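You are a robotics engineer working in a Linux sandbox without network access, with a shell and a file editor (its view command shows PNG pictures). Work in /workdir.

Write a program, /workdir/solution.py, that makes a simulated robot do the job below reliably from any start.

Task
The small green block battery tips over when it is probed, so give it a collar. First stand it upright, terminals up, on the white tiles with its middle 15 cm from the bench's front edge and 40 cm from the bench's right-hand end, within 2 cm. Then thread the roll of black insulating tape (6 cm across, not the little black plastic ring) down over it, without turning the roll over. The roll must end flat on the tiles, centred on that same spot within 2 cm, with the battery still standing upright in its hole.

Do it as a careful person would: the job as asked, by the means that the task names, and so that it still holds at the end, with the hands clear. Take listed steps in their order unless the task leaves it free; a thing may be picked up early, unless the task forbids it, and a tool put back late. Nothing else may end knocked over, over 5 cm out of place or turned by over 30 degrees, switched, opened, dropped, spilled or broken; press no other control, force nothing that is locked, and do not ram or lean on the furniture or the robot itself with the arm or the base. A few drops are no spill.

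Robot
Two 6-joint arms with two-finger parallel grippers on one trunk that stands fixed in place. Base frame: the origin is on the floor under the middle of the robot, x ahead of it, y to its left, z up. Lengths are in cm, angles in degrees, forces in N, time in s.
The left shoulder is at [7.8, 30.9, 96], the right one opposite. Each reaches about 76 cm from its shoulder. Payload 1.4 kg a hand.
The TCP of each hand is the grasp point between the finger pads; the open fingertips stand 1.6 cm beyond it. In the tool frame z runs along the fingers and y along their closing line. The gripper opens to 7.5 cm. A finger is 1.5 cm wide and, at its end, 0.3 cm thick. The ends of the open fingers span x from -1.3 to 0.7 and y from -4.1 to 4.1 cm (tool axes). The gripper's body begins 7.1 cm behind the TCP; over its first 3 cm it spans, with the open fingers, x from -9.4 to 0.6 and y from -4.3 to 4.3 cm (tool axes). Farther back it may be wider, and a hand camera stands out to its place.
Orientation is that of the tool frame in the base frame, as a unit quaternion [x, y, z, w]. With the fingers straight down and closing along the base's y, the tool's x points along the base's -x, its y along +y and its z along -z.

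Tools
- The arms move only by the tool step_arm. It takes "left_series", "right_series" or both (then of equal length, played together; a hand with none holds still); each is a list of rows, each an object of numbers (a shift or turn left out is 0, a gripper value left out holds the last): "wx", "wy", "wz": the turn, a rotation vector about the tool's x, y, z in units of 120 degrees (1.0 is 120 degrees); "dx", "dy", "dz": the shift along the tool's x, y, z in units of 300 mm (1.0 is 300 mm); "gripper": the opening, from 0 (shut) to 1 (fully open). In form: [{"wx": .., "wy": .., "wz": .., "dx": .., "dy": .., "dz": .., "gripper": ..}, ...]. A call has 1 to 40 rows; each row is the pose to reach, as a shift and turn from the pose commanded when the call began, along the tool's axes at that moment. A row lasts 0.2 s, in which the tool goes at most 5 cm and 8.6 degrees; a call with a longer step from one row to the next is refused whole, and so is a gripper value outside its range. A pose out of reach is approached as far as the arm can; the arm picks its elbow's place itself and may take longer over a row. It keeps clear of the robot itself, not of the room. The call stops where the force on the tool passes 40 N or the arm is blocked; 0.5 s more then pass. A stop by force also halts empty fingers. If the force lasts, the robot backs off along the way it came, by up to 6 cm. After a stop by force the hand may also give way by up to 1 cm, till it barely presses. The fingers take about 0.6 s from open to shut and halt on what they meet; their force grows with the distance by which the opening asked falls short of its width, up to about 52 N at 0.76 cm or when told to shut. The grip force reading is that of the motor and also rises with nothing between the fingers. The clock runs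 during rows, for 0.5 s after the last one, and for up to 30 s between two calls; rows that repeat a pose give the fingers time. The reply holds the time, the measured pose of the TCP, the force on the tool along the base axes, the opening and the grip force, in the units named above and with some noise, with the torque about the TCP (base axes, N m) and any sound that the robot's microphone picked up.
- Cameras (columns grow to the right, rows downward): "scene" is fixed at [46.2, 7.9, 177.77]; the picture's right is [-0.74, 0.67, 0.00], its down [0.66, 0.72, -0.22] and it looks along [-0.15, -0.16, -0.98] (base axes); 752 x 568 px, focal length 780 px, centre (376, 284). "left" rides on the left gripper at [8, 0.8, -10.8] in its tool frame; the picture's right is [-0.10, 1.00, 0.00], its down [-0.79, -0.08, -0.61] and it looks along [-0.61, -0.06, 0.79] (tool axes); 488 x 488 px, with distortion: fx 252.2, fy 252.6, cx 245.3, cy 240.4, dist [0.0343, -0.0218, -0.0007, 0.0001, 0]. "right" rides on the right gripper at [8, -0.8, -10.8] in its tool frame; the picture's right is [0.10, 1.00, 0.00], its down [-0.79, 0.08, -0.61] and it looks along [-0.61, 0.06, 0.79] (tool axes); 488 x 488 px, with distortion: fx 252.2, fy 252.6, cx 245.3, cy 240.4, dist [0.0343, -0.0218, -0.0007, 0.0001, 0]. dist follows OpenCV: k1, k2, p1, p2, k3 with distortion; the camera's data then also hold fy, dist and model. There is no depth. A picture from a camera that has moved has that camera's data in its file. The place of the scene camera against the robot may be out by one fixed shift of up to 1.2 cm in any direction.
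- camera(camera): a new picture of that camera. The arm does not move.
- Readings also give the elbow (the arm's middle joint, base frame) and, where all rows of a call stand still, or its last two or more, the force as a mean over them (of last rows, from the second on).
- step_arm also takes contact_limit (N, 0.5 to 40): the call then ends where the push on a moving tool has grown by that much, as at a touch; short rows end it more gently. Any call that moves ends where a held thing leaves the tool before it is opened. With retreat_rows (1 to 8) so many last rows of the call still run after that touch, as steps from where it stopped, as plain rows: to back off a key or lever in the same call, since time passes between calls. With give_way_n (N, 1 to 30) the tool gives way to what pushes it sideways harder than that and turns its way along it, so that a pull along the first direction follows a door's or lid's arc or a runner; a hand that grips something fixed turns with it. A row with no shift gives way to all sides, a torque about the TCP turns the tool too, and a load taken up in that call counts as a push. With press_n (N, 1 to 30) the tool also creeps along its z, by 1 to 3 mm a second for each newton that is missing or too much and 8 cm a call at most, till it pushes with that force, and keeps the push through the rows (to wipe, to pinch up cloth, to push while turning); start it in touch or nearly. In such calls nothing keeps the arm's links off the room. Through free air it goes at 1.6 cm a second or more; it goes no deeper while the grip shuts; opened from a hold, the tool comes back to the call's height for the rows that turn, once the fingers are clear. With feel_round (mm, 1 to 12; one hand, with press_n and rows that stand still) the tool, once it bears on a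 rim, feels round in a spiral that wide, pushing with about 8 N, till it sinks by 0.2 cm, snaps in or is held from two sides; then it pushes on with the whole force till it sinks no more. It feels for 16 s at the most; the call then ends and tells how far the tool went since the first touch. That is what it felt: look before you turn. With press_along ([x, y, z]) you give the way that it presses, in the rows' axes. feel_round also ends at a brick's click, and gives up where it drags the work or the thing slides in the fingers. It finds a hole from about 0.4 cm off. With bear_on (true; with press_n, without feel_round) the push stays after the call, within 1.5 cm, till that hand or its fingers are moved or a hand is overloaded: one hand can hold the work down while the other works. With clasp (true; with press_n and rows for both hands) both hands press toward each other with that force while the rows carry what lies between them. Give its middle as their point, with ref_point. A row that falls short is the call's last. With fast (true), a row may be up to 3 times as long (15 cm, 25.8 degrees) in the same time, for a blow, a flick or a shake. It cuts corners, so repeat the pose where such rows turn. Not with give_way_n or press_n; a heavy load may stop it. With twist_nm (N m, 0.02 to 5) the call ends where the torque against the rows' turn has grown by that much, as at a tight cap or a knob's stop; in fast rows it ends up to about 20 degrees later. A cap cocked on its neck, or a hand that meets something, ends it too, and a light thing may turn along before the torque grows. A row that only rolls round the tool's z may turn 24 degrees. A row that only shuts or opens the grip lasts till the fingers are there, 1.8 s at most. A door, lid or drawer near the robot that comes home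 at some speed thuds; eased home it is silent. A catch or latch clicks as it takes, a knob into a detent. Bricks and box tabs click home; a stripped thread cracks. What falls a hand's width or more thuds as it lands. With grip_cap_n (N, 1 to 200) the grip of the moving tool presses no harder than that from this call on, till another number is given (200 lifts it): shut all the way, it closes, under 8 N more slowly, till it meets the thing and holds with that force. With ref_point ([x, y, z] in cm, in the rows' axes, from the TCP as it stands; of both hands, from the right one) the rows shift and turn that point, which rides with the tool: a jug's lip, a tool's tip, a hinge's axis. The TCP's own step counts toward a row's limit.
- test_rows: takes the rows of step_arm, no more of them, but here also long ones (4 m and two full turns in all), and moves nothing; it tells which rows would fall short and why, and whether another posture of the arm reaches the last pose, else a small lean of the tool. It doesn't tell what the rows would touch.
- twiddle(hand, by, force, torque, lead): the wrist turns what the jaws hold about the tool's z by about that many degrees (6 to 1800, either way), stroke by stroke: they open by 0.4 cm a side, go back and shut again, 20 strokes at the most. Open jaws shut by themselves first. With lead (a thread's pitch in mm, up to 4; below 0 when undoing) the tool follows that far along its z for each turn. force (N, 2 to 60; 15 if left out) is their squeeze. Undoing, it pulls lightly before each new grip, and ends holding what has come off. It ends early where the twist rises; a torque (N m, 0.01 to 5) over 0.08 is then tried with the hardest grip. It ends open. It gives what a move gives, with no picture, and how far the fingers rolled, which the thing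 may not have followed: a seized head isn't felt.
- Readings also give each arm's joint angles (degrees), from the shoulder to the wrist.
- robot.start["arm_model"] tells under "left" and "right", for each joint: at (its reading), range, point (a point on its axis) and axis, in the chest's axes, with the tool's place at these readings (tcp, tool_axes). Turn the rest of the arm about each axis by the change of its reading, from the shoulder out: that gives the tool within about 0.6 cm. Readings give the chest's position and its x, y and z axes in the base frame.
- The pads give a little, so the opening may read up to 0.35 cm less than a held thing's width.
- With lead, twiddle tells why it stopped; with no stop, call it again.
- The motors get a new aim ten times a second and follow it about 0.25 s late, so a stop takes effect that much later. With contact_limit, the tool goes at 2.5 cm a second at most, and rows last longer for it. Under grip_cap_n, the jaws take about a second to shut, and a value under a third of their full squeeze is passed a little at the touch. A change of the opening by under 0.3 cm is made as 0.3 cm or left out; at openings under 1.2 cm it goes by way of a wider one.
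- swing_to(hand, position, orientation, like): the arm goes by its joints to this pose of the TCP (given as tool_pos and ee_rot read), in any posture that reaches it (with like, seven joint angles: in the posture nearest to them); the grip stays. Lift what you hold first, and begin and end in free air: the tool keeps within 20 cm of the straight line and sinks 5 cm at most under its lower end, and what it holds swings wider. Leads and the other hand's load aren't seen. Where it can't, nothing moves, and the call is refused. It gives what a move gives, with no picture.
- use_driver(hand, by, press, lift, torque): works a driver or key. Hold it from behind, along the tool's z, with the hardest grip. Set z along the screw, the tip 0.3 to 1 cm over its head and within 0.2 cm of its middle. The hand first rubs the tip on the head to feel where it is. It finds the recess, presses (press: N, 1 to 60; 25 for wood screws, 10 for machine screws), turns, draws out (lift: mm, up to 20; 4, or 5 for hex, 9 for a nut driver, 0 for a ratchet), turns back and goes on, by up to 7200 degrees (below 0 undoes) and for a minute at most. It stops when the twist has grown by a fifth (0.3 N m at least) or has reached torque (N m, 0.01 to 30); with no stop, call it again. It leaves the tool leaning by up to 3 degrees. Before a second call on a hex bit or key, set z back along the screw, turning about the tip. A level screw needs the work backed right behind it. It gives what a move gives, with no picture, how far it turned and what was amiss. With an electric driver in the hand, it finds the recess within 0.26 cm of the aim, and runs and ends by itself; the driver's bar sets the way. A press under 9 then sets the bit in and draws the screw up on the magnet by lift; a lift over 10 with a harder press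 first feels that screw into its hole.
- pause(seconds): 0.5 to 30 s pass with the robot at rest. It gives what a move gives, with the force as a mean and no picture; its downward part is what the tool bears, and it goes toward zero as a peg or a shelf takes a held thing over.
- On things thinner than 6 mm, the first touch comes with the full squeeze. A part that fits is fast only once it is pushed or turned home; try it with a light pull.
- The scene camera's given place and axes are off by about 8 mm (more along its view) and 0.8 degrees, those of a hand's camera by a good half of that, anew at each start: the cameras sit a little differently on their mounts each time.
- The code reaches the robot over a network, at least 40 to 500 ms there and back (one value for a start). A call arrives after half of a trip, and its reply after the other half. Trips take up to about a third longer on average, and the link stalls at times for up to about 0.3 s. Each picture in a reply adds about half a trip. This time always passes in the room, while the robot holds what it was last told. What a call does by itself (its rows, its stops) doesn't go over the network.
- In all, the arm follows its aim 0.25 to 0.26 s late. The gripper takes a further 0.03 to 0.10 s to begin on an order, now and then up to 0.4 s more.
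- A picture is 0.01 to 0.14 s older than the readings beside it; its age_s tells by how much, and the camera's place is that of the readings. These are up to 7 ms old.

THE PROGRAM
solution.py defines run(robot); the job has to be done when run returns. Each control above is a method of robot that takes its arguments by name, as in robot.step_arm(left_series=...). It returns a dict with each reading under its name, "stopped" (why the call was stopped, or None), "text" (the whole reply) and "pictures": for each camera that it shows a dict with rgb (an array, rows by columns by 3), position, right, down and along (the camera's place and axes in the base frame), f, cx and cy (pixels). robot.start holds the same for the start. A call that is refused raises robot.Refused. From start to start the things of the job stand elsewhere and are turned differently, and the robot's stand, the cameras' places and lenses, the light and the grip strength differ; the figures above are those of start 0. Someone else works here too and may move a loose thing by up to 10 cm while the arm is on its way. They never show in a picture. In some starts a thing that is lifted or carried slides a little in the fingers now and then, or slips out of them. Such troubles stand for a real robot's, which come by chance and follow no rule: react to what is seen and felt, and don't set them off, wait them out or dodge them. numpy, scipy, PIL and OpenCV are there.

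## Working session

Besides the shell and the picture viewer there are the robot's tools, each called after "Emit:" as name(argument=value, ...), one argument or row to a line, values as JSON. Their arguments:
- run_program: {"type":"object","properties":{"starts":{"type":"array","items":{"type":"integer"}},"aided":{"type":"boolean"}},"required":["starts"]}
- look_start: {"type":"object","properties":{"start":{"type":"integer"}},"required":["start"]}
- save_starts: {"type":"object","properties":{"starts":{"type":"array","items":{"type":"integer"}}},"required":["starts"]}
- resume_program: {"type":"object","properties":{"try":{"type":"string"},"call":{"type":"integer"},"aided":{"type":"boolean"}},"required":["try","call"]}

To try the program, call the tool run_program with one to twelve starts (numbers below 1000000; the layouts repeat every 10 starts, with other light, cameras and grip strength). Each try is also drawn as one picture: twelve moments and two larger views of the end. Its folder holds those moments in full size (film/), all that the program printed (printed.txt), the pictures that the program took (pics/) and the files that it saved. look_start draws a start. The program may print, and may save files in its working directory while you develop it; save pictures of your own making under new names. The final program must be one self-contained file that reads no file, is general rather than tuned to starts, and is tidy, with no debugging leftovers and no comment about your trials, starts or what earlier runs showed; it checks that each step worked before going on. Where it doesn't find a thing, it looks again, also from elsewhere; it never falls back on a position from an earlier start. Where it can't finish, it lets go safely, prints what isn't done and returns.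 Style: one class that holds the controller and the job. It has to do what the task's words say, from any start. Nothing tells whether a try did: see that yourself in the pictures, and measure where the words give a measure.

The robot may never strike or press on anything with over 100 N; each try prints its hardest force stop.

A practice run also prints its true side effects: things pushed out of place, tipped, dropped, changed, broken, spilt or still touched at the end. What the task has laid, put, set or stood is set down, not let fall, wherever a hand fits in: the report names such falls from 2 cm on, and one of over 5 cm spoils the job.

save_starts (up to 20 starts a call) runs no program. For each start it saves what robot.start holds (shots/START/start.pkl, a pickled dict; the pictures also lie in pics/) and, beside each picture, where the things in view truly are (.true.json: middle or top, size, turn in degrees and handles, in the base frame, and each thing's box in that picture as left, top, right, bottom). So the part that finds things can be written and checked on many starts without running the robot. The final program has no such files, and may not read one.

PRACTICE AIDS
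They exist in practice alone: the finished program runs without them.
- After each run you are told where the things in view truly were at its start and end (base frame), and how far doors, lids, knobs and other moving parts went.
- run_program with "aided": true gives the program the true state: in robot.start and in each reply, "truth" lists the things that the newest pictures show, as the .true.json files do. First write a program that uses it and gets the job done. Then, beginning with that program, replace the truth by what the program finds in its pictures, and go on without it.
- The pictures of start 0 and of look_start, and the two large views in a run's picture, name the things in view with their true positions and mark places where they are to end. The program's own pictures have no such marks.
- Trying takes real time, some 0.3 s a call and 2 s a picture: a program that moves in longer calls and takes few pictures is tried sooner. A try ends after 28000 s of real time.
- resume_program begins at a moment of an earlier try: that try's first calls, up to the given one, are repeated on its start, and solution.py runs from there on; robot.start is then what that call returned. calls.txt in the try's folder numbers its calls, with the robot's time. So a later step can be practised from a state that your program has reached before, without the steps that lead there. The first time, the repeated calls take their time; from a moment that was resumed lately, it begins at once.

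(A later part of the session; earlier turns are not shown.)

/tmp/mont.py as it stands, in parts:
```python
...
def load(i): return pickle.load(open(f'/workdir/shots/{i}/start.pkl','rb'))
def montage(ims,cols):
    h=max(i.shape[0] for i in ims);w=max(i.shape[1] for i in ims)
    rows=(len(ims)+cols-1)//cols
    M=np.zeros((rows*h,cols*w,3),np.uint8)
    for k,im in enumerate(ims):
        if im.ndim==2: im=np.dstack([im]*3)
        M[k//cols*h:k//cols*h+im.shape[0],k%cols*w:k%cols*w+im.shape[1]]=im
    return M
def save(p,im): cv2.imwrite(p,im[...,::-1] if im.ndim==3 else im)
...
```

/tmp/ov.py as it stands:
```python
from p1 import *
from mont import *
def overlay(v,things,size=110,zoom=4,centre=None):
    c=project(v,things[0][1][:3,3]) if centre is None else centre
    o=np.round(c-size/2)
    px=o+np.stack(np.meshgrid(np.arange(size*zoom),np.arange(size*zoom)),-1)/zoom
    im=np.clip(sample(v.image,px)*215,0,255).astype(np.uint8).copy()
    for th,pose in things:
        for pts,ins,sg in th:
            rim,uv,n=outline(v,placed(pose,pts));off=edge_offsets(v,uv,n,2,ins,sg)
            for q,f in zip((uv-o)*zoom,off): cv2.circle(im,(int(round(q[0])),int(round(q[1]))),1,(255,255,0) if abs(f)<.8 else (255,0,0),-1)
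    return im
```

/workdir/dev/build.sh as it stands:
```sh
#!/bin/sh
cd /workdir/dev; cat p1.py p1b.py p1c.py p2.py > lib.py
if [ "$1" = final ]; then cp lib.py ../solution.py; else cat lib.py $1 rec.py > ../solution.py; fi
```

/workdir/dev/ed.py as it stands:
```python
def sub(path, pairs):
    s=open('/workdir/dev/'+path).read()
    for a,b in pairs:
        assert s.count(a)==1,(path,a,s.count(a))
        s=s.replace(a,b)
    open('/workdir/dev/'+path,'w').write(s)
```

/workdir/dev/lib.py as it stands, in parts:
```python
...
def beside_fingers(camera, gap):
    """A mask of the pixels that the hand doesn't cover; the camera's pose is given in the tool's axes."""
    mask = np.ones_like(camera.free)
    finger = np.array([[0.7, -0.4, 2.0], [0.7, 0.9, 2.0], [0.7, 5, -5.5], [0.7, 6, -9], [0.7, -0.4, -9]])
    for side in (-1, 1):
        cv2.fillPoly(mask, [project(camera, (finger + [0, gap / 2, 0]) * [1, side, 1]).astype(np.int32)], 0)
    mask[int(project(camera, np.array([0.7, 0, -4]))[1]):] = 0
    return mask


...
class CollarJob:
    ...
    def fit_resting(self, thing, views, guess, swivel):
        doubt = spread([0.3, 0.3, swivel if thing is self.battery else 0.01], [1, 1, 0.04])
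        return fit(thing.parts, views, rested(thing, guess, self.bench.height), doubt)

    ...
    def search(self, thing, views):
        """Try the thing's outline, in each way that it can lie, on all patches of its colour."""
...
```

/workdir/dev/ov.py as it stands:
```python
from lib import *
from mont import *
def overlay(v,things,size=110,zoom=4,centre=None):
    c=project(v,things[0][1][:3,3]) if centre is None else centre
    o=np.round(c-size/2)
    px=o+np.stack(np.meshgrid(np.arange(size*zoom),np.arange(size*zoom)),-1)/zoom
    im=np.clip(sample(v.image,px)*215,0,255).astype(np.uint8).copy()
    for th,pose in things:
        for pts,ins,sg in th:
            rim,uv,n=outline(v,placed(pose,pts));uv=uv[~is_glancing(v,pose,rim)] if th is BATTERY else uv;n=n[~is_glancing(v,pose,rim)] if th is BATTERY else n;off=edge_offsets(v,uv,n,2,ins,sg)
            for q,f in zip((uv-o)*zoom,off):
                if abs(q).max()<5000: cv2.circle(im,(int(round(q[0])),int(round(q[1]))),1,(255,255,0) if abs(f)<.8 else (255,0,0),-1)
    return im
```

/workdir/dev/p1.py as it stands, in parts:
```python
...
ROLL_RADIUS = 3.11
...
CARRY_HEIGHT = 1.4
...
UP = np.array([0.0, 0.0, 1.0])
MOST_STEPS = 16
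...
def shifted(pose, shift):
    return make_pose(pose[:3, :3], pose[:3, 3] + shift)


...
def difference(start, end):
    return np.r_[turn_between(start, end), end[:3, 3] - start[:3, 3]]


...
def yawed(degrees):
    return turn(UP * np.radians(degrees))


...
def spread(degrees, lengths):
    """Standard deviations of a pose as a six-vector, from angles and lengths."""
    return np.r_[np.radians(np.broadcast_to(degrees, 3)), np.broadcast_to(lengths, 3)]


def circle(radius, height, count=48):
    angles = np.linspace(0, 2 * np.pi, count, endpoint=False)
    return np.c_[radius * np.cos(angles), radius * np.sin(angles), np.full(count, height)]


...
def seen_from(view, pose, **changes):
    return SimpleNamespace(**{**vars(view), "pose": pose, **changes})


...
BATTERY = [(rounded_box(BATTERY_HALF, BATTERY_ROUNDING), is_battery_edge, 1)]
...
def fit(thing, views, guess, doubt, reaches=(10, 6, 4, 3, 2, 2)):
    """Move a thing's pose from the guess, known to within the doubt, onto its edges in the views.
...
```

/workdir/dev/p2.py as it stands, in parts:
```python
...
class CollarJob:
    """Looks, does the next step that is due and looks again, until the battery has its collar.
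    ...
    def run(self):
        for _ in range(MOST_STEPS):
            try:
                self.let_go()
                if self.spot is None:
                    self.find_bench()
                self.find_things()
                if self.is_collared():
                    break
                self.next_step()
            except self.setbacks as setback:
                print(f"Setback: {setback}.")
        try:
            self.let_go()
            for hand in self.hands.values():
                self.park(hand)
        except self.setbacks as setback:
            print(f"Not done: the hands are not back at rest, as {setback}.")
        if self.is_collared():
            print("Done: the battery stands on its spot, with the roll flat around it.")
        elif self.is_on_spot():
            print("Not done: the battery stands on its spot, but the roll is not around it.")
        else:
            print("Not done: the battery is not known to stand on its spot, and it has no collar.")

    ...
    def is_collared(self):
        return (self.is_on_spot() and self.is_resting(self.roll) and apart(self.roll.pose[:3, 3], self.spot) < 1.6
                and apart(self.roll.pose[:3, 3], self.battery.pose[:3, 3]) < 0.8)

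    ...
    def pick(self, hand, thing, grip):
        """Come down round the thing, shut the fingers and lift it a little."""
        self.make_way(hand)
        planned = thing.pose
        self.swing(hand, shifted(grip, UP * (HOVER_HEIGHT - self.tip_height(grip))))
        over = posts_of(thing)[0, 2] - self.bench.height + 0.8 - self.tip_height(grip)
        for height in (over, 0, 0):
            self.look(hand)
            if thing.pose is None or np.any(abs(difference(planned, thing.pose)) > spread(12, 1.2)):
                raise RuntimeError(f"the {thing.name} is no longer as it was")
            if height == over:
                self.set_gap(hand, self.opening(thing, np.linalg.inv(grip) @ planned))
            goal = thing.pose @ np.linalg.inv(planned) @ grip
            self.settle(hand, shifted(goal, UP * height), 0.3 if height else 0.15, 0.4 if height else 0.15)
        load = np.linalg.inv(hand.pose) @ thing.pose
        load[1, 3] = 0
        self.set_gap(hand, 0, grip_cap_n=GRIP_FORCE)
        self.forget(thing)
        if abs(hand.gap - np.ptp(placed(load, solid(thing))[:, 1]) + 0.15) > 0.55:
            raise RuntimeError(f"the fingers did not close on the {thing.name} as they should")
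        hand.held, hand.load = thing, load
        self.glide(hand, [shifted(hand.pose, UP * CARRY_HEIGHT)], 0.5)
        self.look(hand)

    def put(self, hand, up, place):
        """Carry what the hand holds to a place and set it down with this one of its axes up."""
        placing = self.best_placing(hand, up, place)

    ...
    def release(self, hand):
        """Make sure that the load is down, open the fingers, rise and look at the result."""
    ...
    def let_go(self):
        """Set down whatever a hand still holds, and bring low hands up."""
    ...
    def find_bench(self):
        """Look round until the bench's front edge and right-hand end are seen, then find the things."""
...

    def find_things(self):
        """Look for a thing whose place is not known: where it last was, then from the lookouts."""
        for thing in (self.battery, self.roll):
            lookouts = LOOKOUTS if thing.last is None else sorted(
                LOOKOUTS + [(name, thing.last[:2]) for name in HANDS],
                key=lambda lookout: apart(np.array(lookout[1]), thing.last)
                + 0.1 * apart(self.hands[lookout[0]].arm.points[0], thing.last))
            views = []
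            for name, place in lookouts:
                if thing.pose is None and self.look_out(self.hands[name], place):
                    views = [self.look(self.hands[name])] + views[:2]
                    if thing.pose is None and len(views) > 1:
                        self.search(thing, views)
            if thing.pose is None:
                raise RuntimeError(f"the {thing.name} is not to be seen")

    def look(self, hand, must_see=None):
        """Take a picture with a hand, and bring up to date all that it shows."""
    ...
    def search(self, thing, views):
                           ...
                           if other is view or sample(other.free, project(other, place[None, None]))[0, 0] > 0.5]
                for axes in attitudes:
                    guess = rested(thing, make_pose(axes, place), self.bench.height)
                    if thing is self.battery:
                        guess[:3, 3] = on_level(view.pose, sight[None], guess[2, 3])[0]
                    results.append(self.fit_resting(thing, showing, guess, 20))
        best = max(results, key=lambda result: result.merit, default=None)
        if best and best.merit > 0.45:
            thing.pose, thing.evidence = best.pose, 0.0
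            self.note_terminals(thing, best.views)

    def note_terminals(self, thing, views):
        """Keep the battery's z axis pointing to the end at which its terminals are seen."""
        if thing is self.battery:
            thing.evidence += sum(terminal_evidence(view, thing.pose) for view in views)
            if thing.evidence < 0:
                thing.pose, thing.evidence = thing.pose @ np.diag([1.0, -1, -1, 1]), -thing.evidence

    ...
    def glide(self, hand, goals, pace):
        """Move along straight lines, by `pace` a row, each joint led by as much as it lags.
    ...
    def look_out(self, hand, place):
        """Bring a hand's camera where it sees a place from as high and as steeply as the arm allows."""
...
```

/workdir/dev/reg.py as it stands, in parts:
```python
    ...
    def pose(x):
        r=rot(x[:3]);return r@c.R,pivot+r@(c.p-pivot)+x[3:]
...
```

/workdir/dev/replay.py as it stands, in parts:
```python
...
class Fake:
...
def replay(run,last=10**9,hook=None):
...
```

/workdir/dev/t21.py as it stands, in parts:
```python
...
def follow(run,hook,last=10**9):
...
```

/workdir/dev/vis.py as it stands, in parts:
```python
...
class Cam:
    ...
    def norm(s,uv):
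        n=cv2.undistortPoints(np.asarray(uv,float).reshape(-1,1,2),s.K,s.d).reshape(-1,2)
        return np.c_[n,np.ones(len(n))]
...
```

```bash
cd /workdir/runs; cat > /workdir/dev/ev.py <<'EOF'
import re,sys,glob
import numpy as np
for d in sorted(sum([glob.glob(f'/workdir/runs/{p}_start*') for p in sys.argv[1:]],[])):
    try: T=open(d+'/trace.txt').read().splitlines()
    except: continue
    last={};out=[]
    for l in T:
        m=re.search(r'([BR]) held \[(.*?)\] t([\d.]+) in\[(.*?)\]',l)
        if m and ' look ' in l:
            v=np.array(m[4].split(),float)
            if m[1] in last and np.linalg.norm(v-last[m[1]])>0.25: out.append(f"{l.split()[0]}{m[1]}{np.round(v-last[m[1]],2)} at {m[2]} t{m[3]}")
            last[m[1]]=v
        elif ' look ' in l: last={}
    P=open(d+'/printed.txt').read().splitlines()
    print(d.split('/')[-1],out,[p for p in P if p.startswith('Setback')][:3])
EOF
python3 /workdir/dev/ev.py 007 008 009
```

```text
007_start1 [] []
007_start2 [] ['Setback: the roll of tape is no longer as it was.']
007_start3 ['[23]B[ 0.19 -0.01  0.24] at -0.04  0.19  2.52 t10.5', '[25]B[-0.58 -0.02  0.18] at -2.46  1.44  1.9  t1.1'] ['Setback: the left arm was stopped: stopped in row 2 (left hand): the arm was blocked; the commanded pose is now the measured one.', 'Setback: the left arm was stopped: stopped in row 18 (left hand): the arm was blocked; the commanded pose is now the measured one.', 'Setback: the left arm was stopped: stopped in row 18 (left hand): the arm was blocked; the commanded pose is now the measured one.']
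007_start4 ['[25]B[1.18 0.02 1.29] at 0.6  0.1  2.45 t9.6'] ['Setback: the roll of tape is no longer as it was.', "Setback: the roll of tape can't be set down there as it is held.", "Setback: the roll of tape can't be set down there as it is held."]
007_start5 ['[24]B[ 0.41 -0.01 -0.09] at -0.15  0.24  2.86 t21.7'] ['Setback: the left arm was stopped: stopped in row 12 (left hand): the force on the tool passed its limit at 40 N (the readings are from after the stop); the commanded pose is now the measured one.', "Setback: the battery can't be set down there as it is held.", "Setback: the battery can't be set down there as it is held."]
007_start6 [] ['Setback: the roll of tape is no longer as it was.', "Setback: the roll of tape can't be set down there as it is held."]
007_start7 ['[46]R[0.33 0.02 0.53] at  0.1  -0.35  5.96 t1.0', '[74]R[-0.19 -0.01  0.22] at 0.31 0.   4.64 t0.7'] []
007_start8 [] []
007_start9 [] []
008_start100 [] []
008_start101 [] ['Setback: the battery no longer stands on its spot.']
008_start102 ['[25]B[ 0.25 -0.02  1.32] at -0.17  0.43  2.57 t1.5'] ['Setback: the roll of tape is no longer as it was.']
008_start103 [] []
008_start104 [] []
008_start105 [] []
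008_start106 [] []
008_start107 [] []
008_start108 [] []
008_start109 [] []
009_start210 [] ['Setback: the roll of tape is no longer as it was.']
009_start211 [] ['Setback: the roll of tape is no longer as it was.']
009_start212 [] []
009_start213 [] ['Setback: the roll of tape is no longer as it was.']
009_start214 [] []
009_start215 [] []
009_start216 [] []
009_start217 [] ['Setback: the roll of tape is no longer as it was.', 'Setback: there is no safe way to take hold of the things as they lie.', 'Setback: there is no safe way to take hold of the things as they lie.']
009_start218 [] []
009_start219 [] []
```

```bash
cd /workdir/runs; cat 008_start101/trace.txt | cut -c1-200; echo; cat 008_start102/trace.txt | head -24| cut -c1-200; cat 008_start102/calls.txt | head -30 | cut -c1-200
```

```text
[7] find_bench [49.5  -3.7  79.75] {'height': np.float64(79.75), 'joints': array([14.8,  5.6]), 'corner': array([ 34.5, -43.7])}
[10] look l n5 d0.28/0.8 B [-6.46 26.8   2.26] t0 y101 R [6.89 8.87 0.94] t0 y0
[13] settle miss [-0.05 -0.05  0.15] 0.2
[14] look l n4 d0.05/0.1 B [-6.44 26.81  2.26] t0 y101 R [6.87 8.88 0.94] t0 y0
[15] settle miss [-0.1  -0.    0.11] 0.2
[16] look l n2 d0.11/0.2 B [-6.45 26.85  2.24] t0 y101 R [6.75 9.13 0.9 ] t0 y-0
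[16] settle miss [-0.02 -0.12  0.1 ] 0.3
[19] look l n2 d0.02/0.1 B held [-6.43 26.77  3.45] t0.3 in[-0.03 -0.01  1.25] R [6.98 8.88 0.94] t0 y0
[19] pick left battery h11 l28 gap 2.58
[20] carry miss [-0.06 -0.04  1.52]
[21] look l n3 d0.39/0.6 B held [0.11 0.18 3.5 ] t0.5 in[-0.03 -0.02  1.25] R [6.8  8.9  0.96] t0 y-0
[22] settle miss [-0.17  0.05 -0.05] 0.6
[23] look l n3 d0.01/0.1 B held [-0.19  0.07  2.92] t0.5 in[-0.03 -0.02  1.24] R [6.78 8.89 0.96] t0 y-0
[25] look l n2 d0.08/0.2 B held [-0.04  0.11  2.24] t0.1 in[-0.02 -0.02  1.29] R [6.84 8.92 0.94] t0 y-0
[29] look l n3 d0.16/0.1 B [-0.12  0.07  2.26] t0 y91 R [6.86 8.91 0.95] t0 y-0
[31] look l n3 d0.21/0.7 B [-0.12  0.07  2.26] t0 y91 R [6.85 8.89 0.96] t0 y-0
[33] settle miss [-0.05 -0.12 -0.22] 0.2
[34] look l n2 d0.07/0.1 B [-0.12  0.07  2.26] t0 y91 R [6.86 8.87 0.93] t0 y-0
[36] settle miss [-0.04 -0.01 -0.04] 0.3
[37] look l n2 d0.20/0.1 B None R [6.84 8.9  0.96] t0 y0
[39] settle miss [ 0.13  0.03 -0.01] 0.3
[42] look l n2 d0.12/0.0 B None R held [6.72 9.04 1.78] t0.4 in[ 0.05 -0.02  1.03]
[42] pick left roll of tape h-30 l28 gap 6.05
[43] carry miss [-0.17  0.16  1.04]
[44] look l n2 d0.07/0.3 B [-0.22  0.06  2.27] t0 y90 R held [ 4.78 11.84  2.04] t1.0 in[ 0.06 -0.02  1.02]
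[45] settle miss [-0.12  0.06  0.09] 0.4
[46] look l n2 d0.00/0.0 B None R held [ 4.89 11.74  1.73] t0.2 in[ 0.05 -0.02  1.04]
[48] look l n2 d0.13/0.1 B None R held [ 5.   11.72  1.01] t0.2 in[ 0.06 -0.02  1.03]
[52] look l n3 d0.08/0.1 B [-0.1   0.05  2.27] t0 y97 R [ 5.06 11.72  1.02] t0 y-15
[54] look l n4 d0.24/0.3 B [-0.19  0.07  2.27] t0 y90 R [ 5.14 11.68  0.96] t0 y-15
[56] settle miss [0.12 0.03 0.13] 0.6
[57] look l n3 d0.02/0.1 B [-0.19  0.07  2.27] t0 y90 R [ 5.14 11.68  0.97] t0 y-15
[58] settle miss [-0.04 -0.04  0.  ] 0.2
[59] look l n3 d0.12/0.1 B [-0.19  0.07  2.27] t0 y90 R [ 5.14 11.63  0.96] t0 y-15
[59] settle miss [0.04 0.09 0.  ] 0.2
[62] look l n3 d0.12/0.1 B [-0.19  0.07  2.27] t0 y90 R held [ 4.99 11.77  1.75] t0.5 in[ 0.03 -0.01  1.18]
[62] pick left roll of tape h-75 l28 gap 6.05
[63] carry miss [ 0.02  0.08 -0.14]
[64] look l n3 d0.13/0.3 B [-0.09 -0.03  2.27] t0 y95 R held [-0.05  0.21  6.64] t0.2 in[ 0.05 -0.02  1.16]
[65] settle miss [ 0.14  0.06 -0.12] 0.3
[66] look l n3 d0.03/0.1 B [-0.01 -0.05  2.27] t0 y100 R held [0.06 0.05 6.55] t0.2 in[ 0.05 -0.02  1.16]
[70] settle miss [-0.16  0.13 -0.39] 0.7
[71] look l n3 d0.09/0.2 B [-0.12  0.09  2.26] t0 y92 R held [-0.27  0.08  5.47] t0.8 in[ 0.05 -0.02  1.16]
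[73] settle miss [-0.04  0.06 -0.16] 0.2
[74] look l n3 d0.08/0.1 B [-0.12  0.09  2.26] t0 y92 R held [-0.2   0.14  5.66] t0.2 in[ 0.05 -0.02  1.17]
[76] settle miss [-0.03  0.03  0.03] 0.1
[77] look l n3 d0.03/0.1 B [-0.12  0.09  2.26] t0 y92 R held [-0.12  0.1   5.93] t0.1 in[ 0.05 -0.02  1.16]
[79] look l n4 d0.13/0.1 B [-0.14  0.03  2.27] t0 y91 R held [-0.19  0.09  4.57] t0.1 in[ 0.05 -0.01  1.16]
[81] settle miss [ 0.09 -0.04  0.14] 0.2
[82] look l n3 d0.04/0.0 B [-0.14  0.05  2.27] t0 y91 R held [-0.06  0.03  3.66] t0.2 in[ 0.05 -0.02  1.16]
[86] settle miss [ 0.1  -0.05  0.1 ] 0.3
[87] look l n4 d0.13/0.1 B [-0.14  0.05  2.27] t0 y91 R held [-0.02  0.    2.12] t0.3 in[ 0.03 -0.02  1.19]
[89] look l n4 d0.17/0.3 B [-0.14  0.05  2.27] t0 y91 R held [-0.13  0.03  1.09] t0.3 in[ 0.02 -0.01  1.2 ]
[93] look l n3 d0.06/0.2 B [-0.14  0.05  2.27] t0 y91 R [-0.09  0.08  0.96] t0 y-15

[7] find_bench [44.9  -9.2  79.25] {'height': np.float64(79.25), 'joints': array([10.2,  0.2]), 'corner': array([ 29.9, -49.2])}
[10] look r n4 d0.21/0.8 B [-4.25 15.72  2.26] t0 y4 R [-10.48   0.89   0.95] t0 y-0
[12] settle miss [ 0.03 -0.01  0.13] 0.3
[13] look r n4 d0.06/0.1 B [-4.26 15.72  2.26] t0 y4 R [-10.48   0.89   0.95] t0 y-0
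[15] settle miss [ 0.06  0.03 -0.01] 0.1
[16] look r n3 d0.11/0.1 B [-4.27 15.76  2.24] t0 y5 R [-10.48   0.89   0.95] t0 y-0
[20] settle miss [0.09 0.08 0.16] 0.4
[23] look r n4 d0.19/0.3 B held [-4.04 15.78  2.26] t0.3 in[0.4  0.01 2.26] R [-10.48   0.89   0.95] t0 y-0
[23] pick right battery h93 l20 gap 2.59
[24] carry miss [ 0.04 -0.06  1.35]
[25] look r n3 d0.43/0.5 B held [-0.17  0.43  2.57] t1.5 in[ 0.65 -0.01  3.58] R [-10.46   0.86   0.98] t0 y0
[26] settle miss [-0.09 -0.07 -0.14] 0.4
[27] look r n3 d0.03/0.1 B held [-0.09 -0.01  2.82] t0.3 in[ 0.64 -0.    3.6 ] R [-10.47   0.87   0.98] t0 y0
[29] look r n3 d0.13/0.2 B held [-0.02 -0.03  2.22] t0.7 in[0.63 0.   3.63] R [-10.47   0.92   0.96] t0 y-0
[33] look r n4 d0.11/0.1 B [ 0.   -0.14  2.26] t0 y-0 R [-10.48   0.88   0.97] t0 y0
[35] look r n5 d0.22/0.3 B [ 0.01 -0.15  2.27] t0 y-0 R [-10.47   0.89   0.96] t0 y0
[37] settle miss [ 0.06  0.02 -0.04] 0.2
[38] look r n3 d0.13/0.2 B [-0.02 -0.12  2.27] t0 y-0 R [-6.26 -5.56  0.93] t0 y-0
[38] pick right roll of tape h30 l20 gap 7.49
[42] look r n5 d0.12/0.1 B [ 0.01 -0.16  2.27] t0 y-1 R [-6.27 -5.62  0.96] t0 y0
[44] look r n5 d0.06/0.2 B [-0.01 -0.18  2.27] t0 y-1 R [-6.27 -5.62  0.95] t0 y-0
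[46] settle miss [-0.07  0.   -0.08] 0.3
[47] look r n4 d0.07/0.2 B [ 0.   -0.16  2.27] t0 y-1 R [-6.28 -5.62  0.96] t0 y0
[48] settle miss [-0.09  0.09  0.12] 0.2
1 1.9 s swing_to
2 2.2 s camera
3 4.0 s swing_to
4 4.4 s camera
5 6.1 s swing_to
6 6.5 s camera
7 20.4 s swing_to
8 21.7 s swing_to
9 22.0 s camera
10 23.8 s step_arm
11 26.9 s step_arm
12 27.2 s camera
13 30.6 s step_arm
14 32.9 s step_arm
15 33.2 s camera
16 35.3 s step_arm
17 37.5 s step_arm
18 39.6 s step_arm
19 41.6 s step_arm
20 43.9 s step_arm
21 46.4 s step_arm
22 46.7 s camera
23 52.9 s step_arm
24 53.3 s camera
25 55.8 s step_arm
26 56.1 s camera
27 58.5 s step_arm
28 58.8 s camera
29 61.0 s step_arm
30 64.0 s step_arm
```

```bash
cd /workdir/dev; ./build.sh dbg.py; cat > t28.py <<'EOF'
from replay import *
ims=[];prev={}
def hook(j,i,h,v):
    if i in (34,37,44,46) :
        P=prev.get('p',j.battery.pose)
        r=j.fit_resting(j.battery,[v],P,3);r2=fit(BATTERY,[v],P,spread(1,1),(2,))
        print(i,r.support,r.conflict,r2.support,r2.conflict,difference(P,r.pose))
        im=overlay(v,[(BATTERY,P)],150,3);ims.append(im)
        m=seen_from(v,v.pose,image=v.image*(0.5+0.5*v.free[...,None]));ims.append(overlay(m,[(BATTERY,r.pose)],150,3))
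    if j.battery.pose is not None: prev['p']=j.battery.pose
replay('008_start101',47,hook)
save('m_a.png',montage(ims,4))
EOF
python3 t28.py
```

```text
34 0.8270676691729323 0.0 0.8333333333333334 0.0 [ 0.   -0.    0.    0.    0.02  0.01]
diverged at 36 step_arm camera
```

View /workdir/dev/m_a.png

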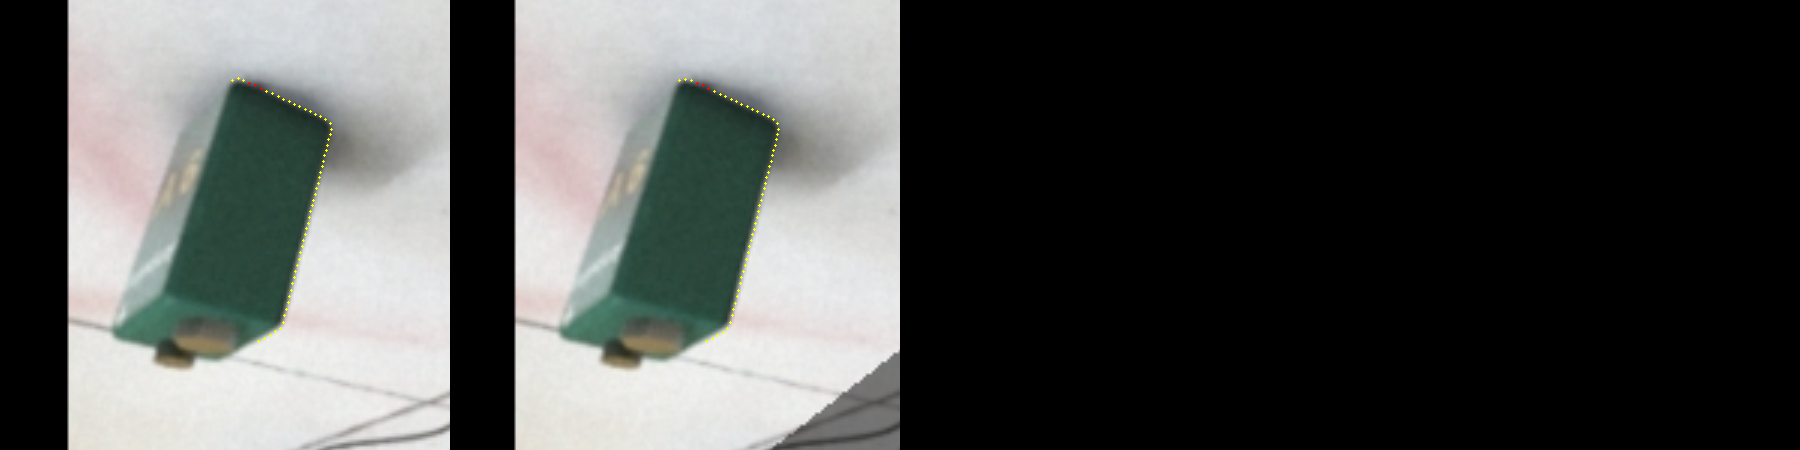

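```bash
cd /workdir/dev; sed -i 's/^from replay import \*/from t21 import */; s/^replay(.008_start101.,47,hook)/follow("008_start101",hook,49)/' t28.py; python3 t28.py
```

```text
Traceback (most recent call last):
  File "/workdir/dev/t28.py", line 12, in <module>
    save('m_a.png',montage(ims,4))
                   ~~~~~~~^^^^^^^
  File "/workdir/dev/mont.py", line 4, in montage
    h=max(i.shape[0] for i in ims);w=max(i.shape[1] for i in ims)
ValueError: max() iterable argument is empty
```

View /workdir/dev/m_a.png

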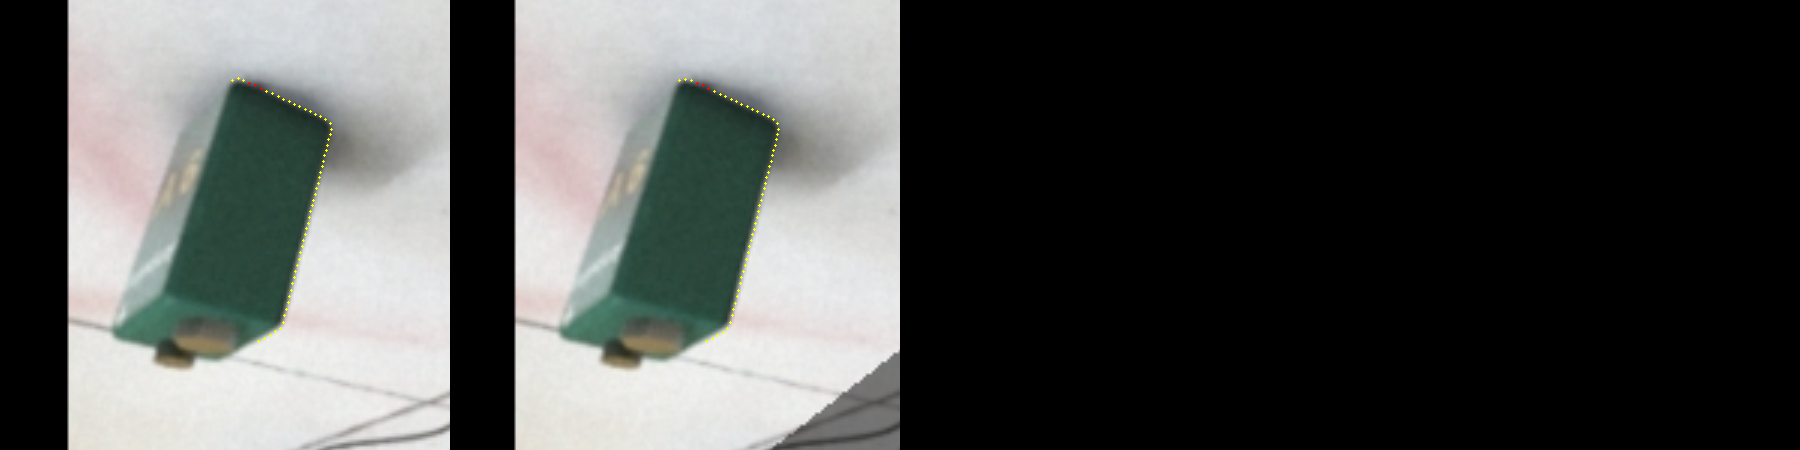

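```bash
cd /workdir/dev; sed -i 's/(34,37,44,46)/(33,36,43,45)/' t28.py; python3 t28.py
```

```text
33 0.8270676691729323 0.0 0.8333333333333334 0.0 [ 0.   -0.    0.    0.    0.02  0.01]
36 0.8055555555555556 0.0 0.75 0.0 [ 0.    0.    0.   -0.02 -0.01  0.01]
43 0.5591397849462365 0.0 0.5591397849462365 0.0 [-0.    0.   -0.01 -0.01  0.02  0.  ]
45 0.5319148936170213 0.0 0.5319148936170213 0.0 [-0.    0.    0.    0.    0.01 -0.  ]
```

View /workdir/dev/m_a.png

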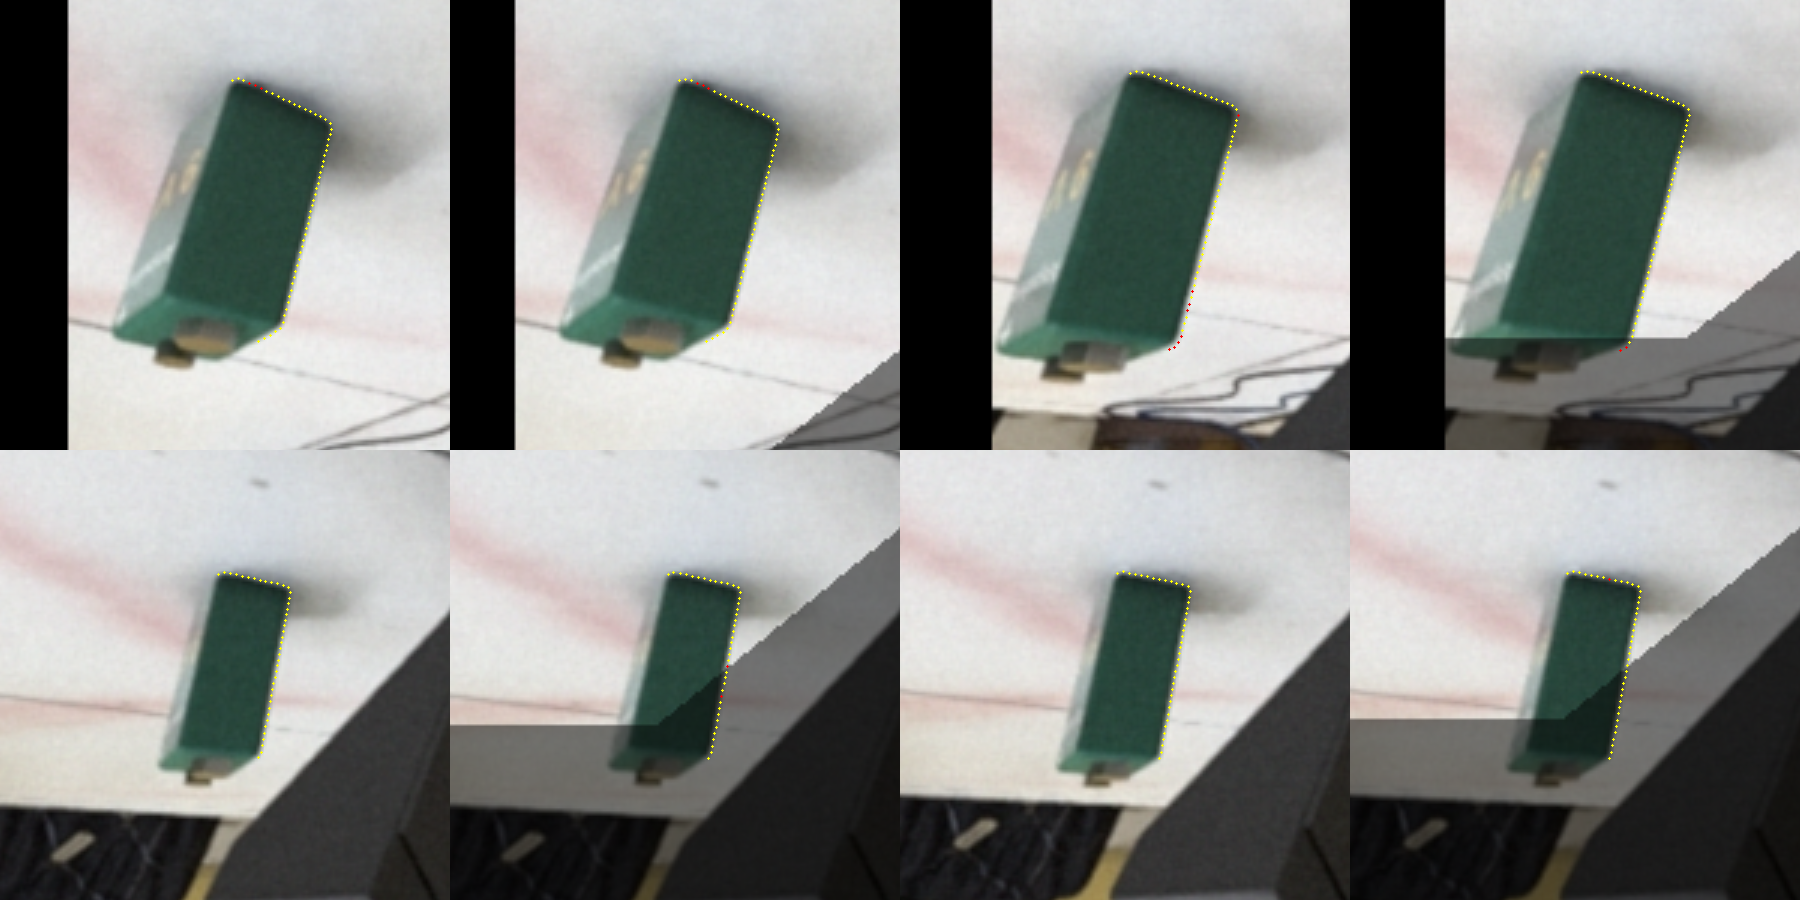

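```bash
cd /workdir/dev; python3 - <<'EOF'
from ed import sub
sub('p2.py',[
("""        for _ in range(MOST_STEPS):
            try:
                self.let_go()
                if self.spot is None:
                    self.find_bench()
                self.find_things()
                if self.is_collared():
                    break
""","""        for step in range(MOST_STEPS + 1):
            try:
                self.let_go()
                if self.spot is None:
                    self.find_bench()
                self.find_things(1.0 * step * yawed(137 * step)[:2, 0] / 3)
                if self.is_collared() or step == MOST_STEPS:
                    break
"""),
("""    def find_things(self):
        \"\"\"Look for a thing whose place is not known: where it last was, then from the lookouts.\"\"\"
""","""    def find_things(self, offset):
        \"\"\"Look for a thing whose place is not known: where it last was, then from the lookouts.

        The offset shifts all of them, so that a repeated search has other views.
        \"\"\"
"""),
("self.look_out(self.hands[name], place):\n                    views","self.look_out(self.hands[name], place + offset):\n                    views"),
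("""            thing.pose, thing.evidence = best.pose, 0.0
            self.note_terminals(thing, best.views)
""","""            thing.pose, thing.evidence = best.pose, 0.0
            self.note_terminals(thing, best.views)
            patches = cv2.connectedComponents(self.clutter.astype(np.uint8))[1]    # it may have been taken for clutter
            under = np.linalg.norm(self.cells[..., :2] - best.pose[:2, 3], axis=-1) < ROLL_RADIUS
            self.clutter &= ~np.isin(patches, patches[under])
"""),
("""        self.glide(hand, [shifted(hand.pose, UP * CARRY_HEIGHT)], 0.5)
        self.look(hand)
""","""        self.glide(hand, [shifted(hand.pose, UP * CARRY_HEIGHT)], 0.5)
        self.look(hand)
        if np.linalg.norm(hand.load[:3, 3] - load[:3, 3]) > 0.7:
            self.release(hand)
            raise RuntimeError(f"the {thing.name} slid in the fingers as it was lifted")
"""),
])
EOF
sed -i 's|self.find_things(1.0 \* step \* yawed(137 \* step)\[:2, 0\] / 3)|self.find_things(yawed(137 * step)[:2, 0] * step / 3)|' p2.py
./build.sh dbg.py
cat > t30.py <<'EOF'
# bootstrap each layout once and keep the state
from t21 import *
J=[]
for s in range(10):
    L=pickle.load(open(f'/workdir/runs/009_start{210+s}/log.pkl','rb'));r=Fake(L);j=CollarJob(r);j.find_bench()
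    J.append(dict(hands=j.hands,bench=j.bench,spot=j.spot,cells=j.cells,clutter=j.clutter,b=j.battery.pose,r=j.roll.pose))
    print(s,j.spot,None if j.battery.pose is None else j.battery.pose[:3,3]-j.spot,None if j.roll.pose is None else j.roll.pose[:3,3]-j.spot)
pickle.dump(J,open('layouts.pkl','wb'))
ims=[]
for d in J:
    m=np.dstack([255-d['clutter']*255]*3).astype(np.uint8)
    for p,c,r in ((d['b'][:3,3],(0,200,0),6),(d['r'][:3,3],(0,0,255),12),(d['spot'],(255,0,0),12)):
        g=(p[:2]-d['bench'].corner-.5)*4;cv2.circle(m,(int(g[0]),int(g[1])),r,c,1)
    m=m[::-1,::-1].transpose(1,0,2).copy();m[:2]=128;m[:,:2]=128
    ims.append(cv2.resize(m,None,fx=1.5,fy=1.5,interpolation=0))
save('m_a.png',montage(ims,3))
EOF
python3 t30.py
```

```text
0 [54.7  1.2 79.5] [-9.28  1.    2.26] [-11.48 -20.51   0.95]
1 [49.6 -3.8 79.5] [-6.47 26.91  2.27] [6.84 8.98 0.95]
2 [44.8 -9.2 79.5] [-4.27 15.69  2.26] [-10.48   0.91   0.95]
3 [54.8  0.9 79.5] [-12.07  24.31   2.26] [ -1.67 -14.41   0.96]
4 [54.8 -9.1 79.5] [-2.79 24.6   2.26] [-8.07  4.99  0.96]
5 [49.9  -9.2  79.25] [ 1.64 19.49  2.26] [-4.57 15.79  0.96]
6 [49.9 -4.6 79.5] [-4.37 31.41  2.26] [-8.07 13.09  0.96]
7 [49.7   0.3  79.75] [6.23 3.58 2.27] [  4.82 -12.51   0.96]
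8 [44.7  -4.3  79.75] [-11.87   6.9    2.27] [-5.16 -7.    0.94]
9 [49.7  0.9 79.5] [-4.57 31.61  2.26] [-5.57  8.09  0.96]
```

View /workdir/dev/m_a.png

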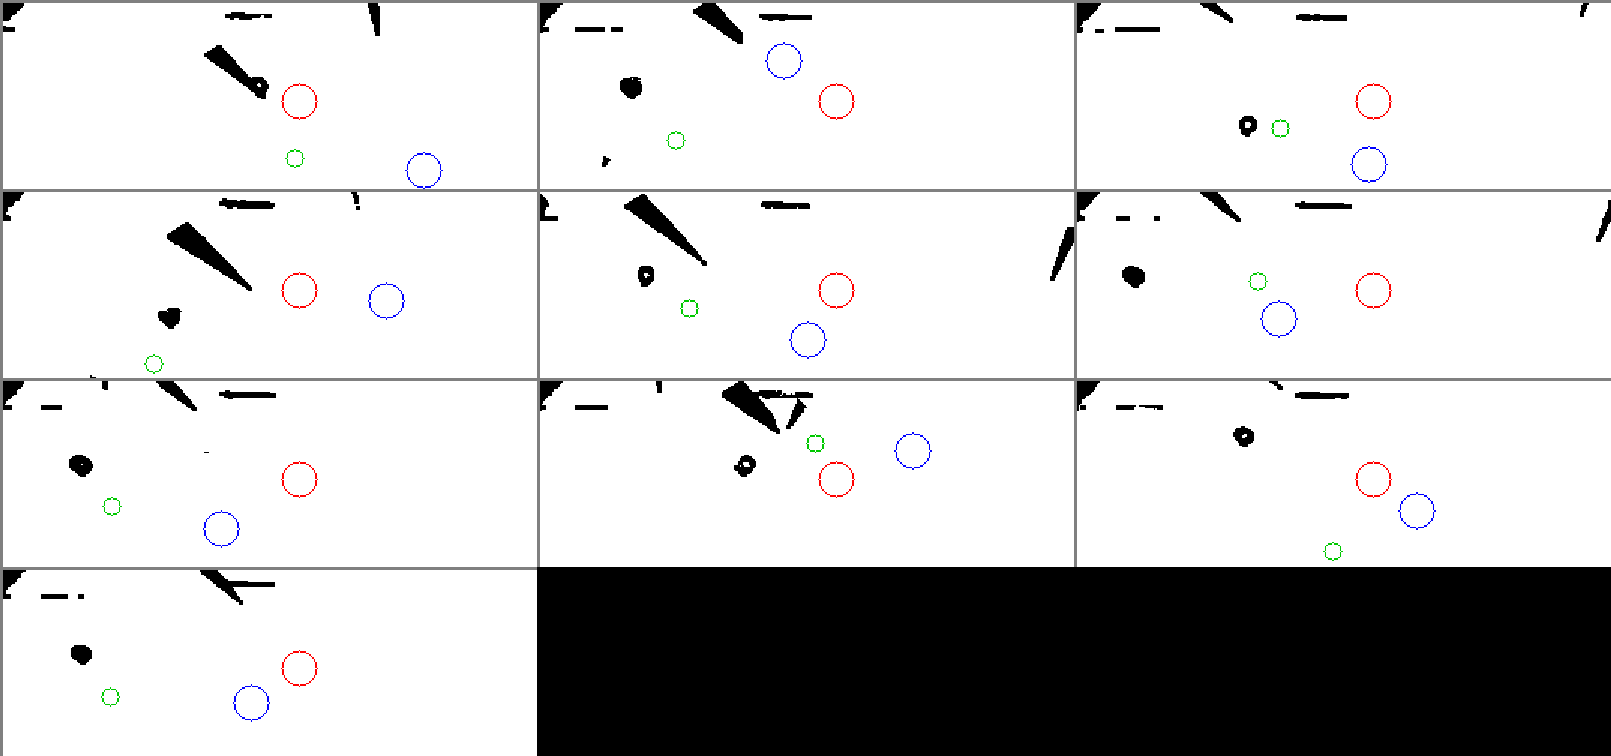

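View /workdir/start0/pics/000_scene.png

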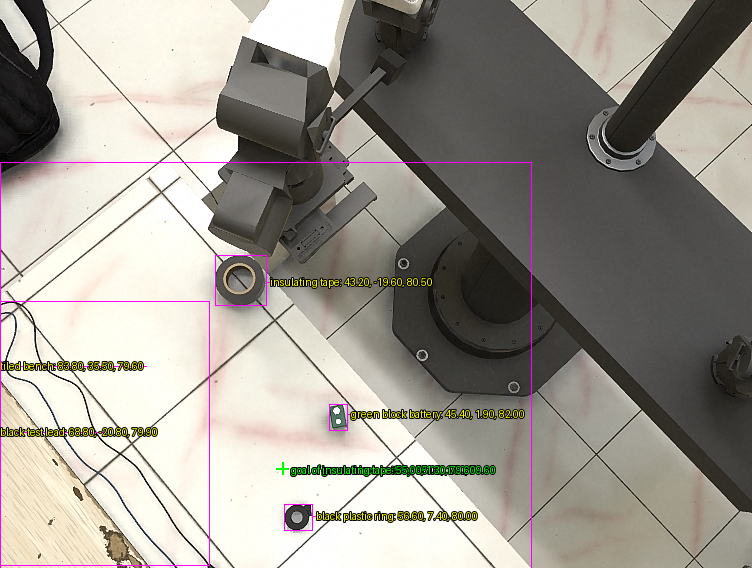

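```bash
cd /workdir/dev; cat > t31.py <<'EOF'
from t21 import *
ims=[]
for s in (0,7):
    L=pickle.load(open(f'/workdir/runs/009_start{210+s}/log.pkl','rb'));r=Fake(L);j=CollarJob(r);mc=j.map_clutter
    def m(v):
        mc(v);ims.append(cv2.resize(np.clip(v.image*215*(0.6+0.4*v.free[...,None]),0,255).astype(np.uint8),(360,360),interpolation=cv2.INTER_AREA))
    j.map_clutter=m
    j.find_bench()
save('m_a.png',montage(ims,5))
EOF
python3 t31.py
```

```text
(no output)
```

View /workdir/dev/m_a.png

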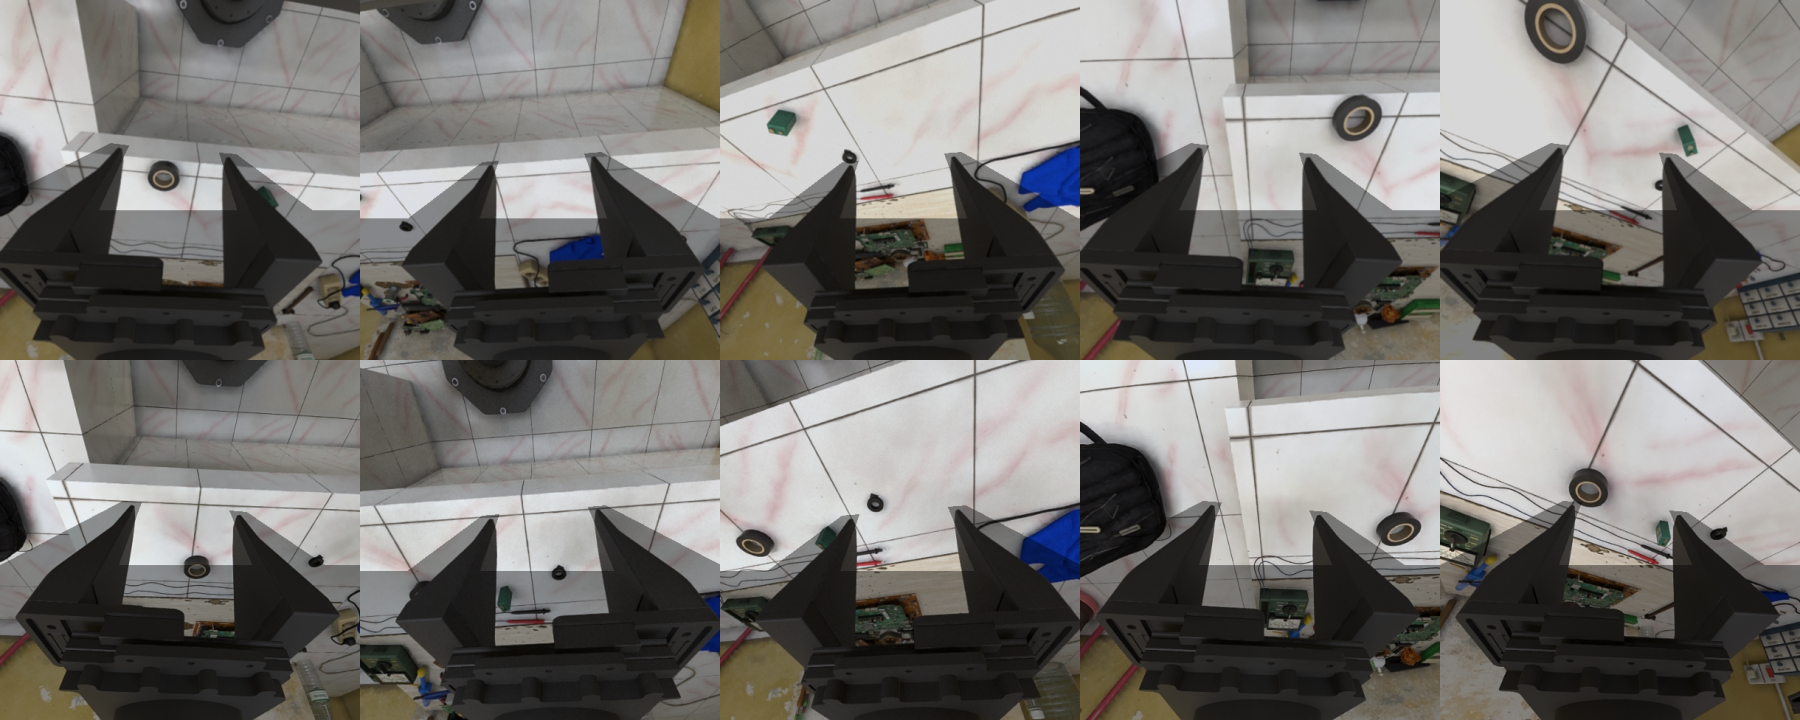

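```bash
cd /workdir/dev; cat > t32.py <<'EOF'
from t21 import *
out={}
for s in range(210,220):
    rows=[]
    def hook(j,i,h,v):
        f=None
        if h.held:
            cam=seen_from(v,h.mount,free=beside_fingers(seen_from(v,h.mount),h.gap));f=fit(h.held.parts,[cam],h.load,spread(.01,.001),(2,))
        rows.append((i,h.held.name if h.held else None,h.load.copy() if h.held else None,(f.support,f.conflict) if f else None,j.battery.pose,j.roll.pose))
    follow(f'009_start{s}',hook,95 if s!=217 else 44);out[s]=rows
pickle.dump(out,open(sys.argv[1],'wb'))
EOF
python3 t32.py before.pkl
python3 - <<'EOF'
from ed import sub
sub('p1c.py',[
("""    finger = np.array([[0.7, -0.4, 2.0], [0.7, 0.9, 2.0], [0.7, 5, -5.5], [0.7, 6, -9], [0.7, -0.4, -9]])
""","""    finger = np.array([[0.7, -0.4, 2.0], [0.7, 0.9, 2.0], [0.7, 5, -5.5], [0.7, 6, -9], [-9.4, -0.3, -7.1]])
""")])
EOF
./build.sh dbg.py; python3 t32.py after.pkl; python3 t30.py >/dev/null
cat > t33.py <<'EOF'
from lib import *
import pickle
np.set_printoptions(precision=2,suppress=True,linewidth=200)
A,B=[pickle.load(open(f,'rb')) for f in ('before.pkl','after.pkl')]
for s in A:
    d={'battery':[],'roll of tape':[]};sup={'battery':[],'roll of tape':[]};e=[];lost=[]
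    for a,b in zip(A[s],B[s]):
        if a[1]: d[a[1]].append(np.linalg.norm(a[2][:3,3]-b[2][:3,3]));sup[a[1]].append(a[3]+b[3])
        for k in (4,5):
            if (a[k] is None)!=(b[k] is None): lost.append((a[0],k,b[k] is None))
            elif a[k] is not None: e.append(np.linalg.norm(a[k][:3,3]-b[k][:3,3]))
    print(s,[(round(max(v),2),np.min(sup[k],axis=0)[[0,2]]) for k,v in d.items() if v],round(max(e),2),lost)
EOF
python3 t33.py
```

```text
210 [(np.float64(0.0), array([0.62, 0.62])), (np.float64(0.01), array([0.4 , 0.38]))] 0.01 []
211 [(np.float64(0.0), array([0.45, 0.45])), (np.float64(0.0), array([0.41, 0.4 ]))] 0.0 []
212 [(np.float64(0.03), array([0.64, 0.66])), (np.float64(0.01), array([0.45, 0.44]))] 0.01 []
213 [(np.float64(0.0), array([0.35, 0.35])), (np.float64(0.08), array([0.28, 0.26]))] 0.29 []
214 [(np.float64(0.0), array([0.57, 0.57])), (np.float64(0.01), array([0.37, 0.36]))] 0.02 []
215 [(np.float64(0.0), array([0.52, 0.52])), (np.float64(0.01), array([0.42, 0.42]))] 0.0 []
216 [(np.float64(0.01), array([0.45, 0.45])), (np.float64(0.0), array([0.52, 0.51]))] 0.0 []
217 [(np.float64(0.0), array([0.52, 0.52]))] 0.0 []
218 [(np.float64(0.0), array([0.71, 0.71])), (np.float64(0.0), array([0.45, 0.43]))] 0.02 []
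219 [(np.float64(0.03), array([0.63, 0.63])), (np.float64(0.01), array([0.55, 0.55]))] 0.01 []
```

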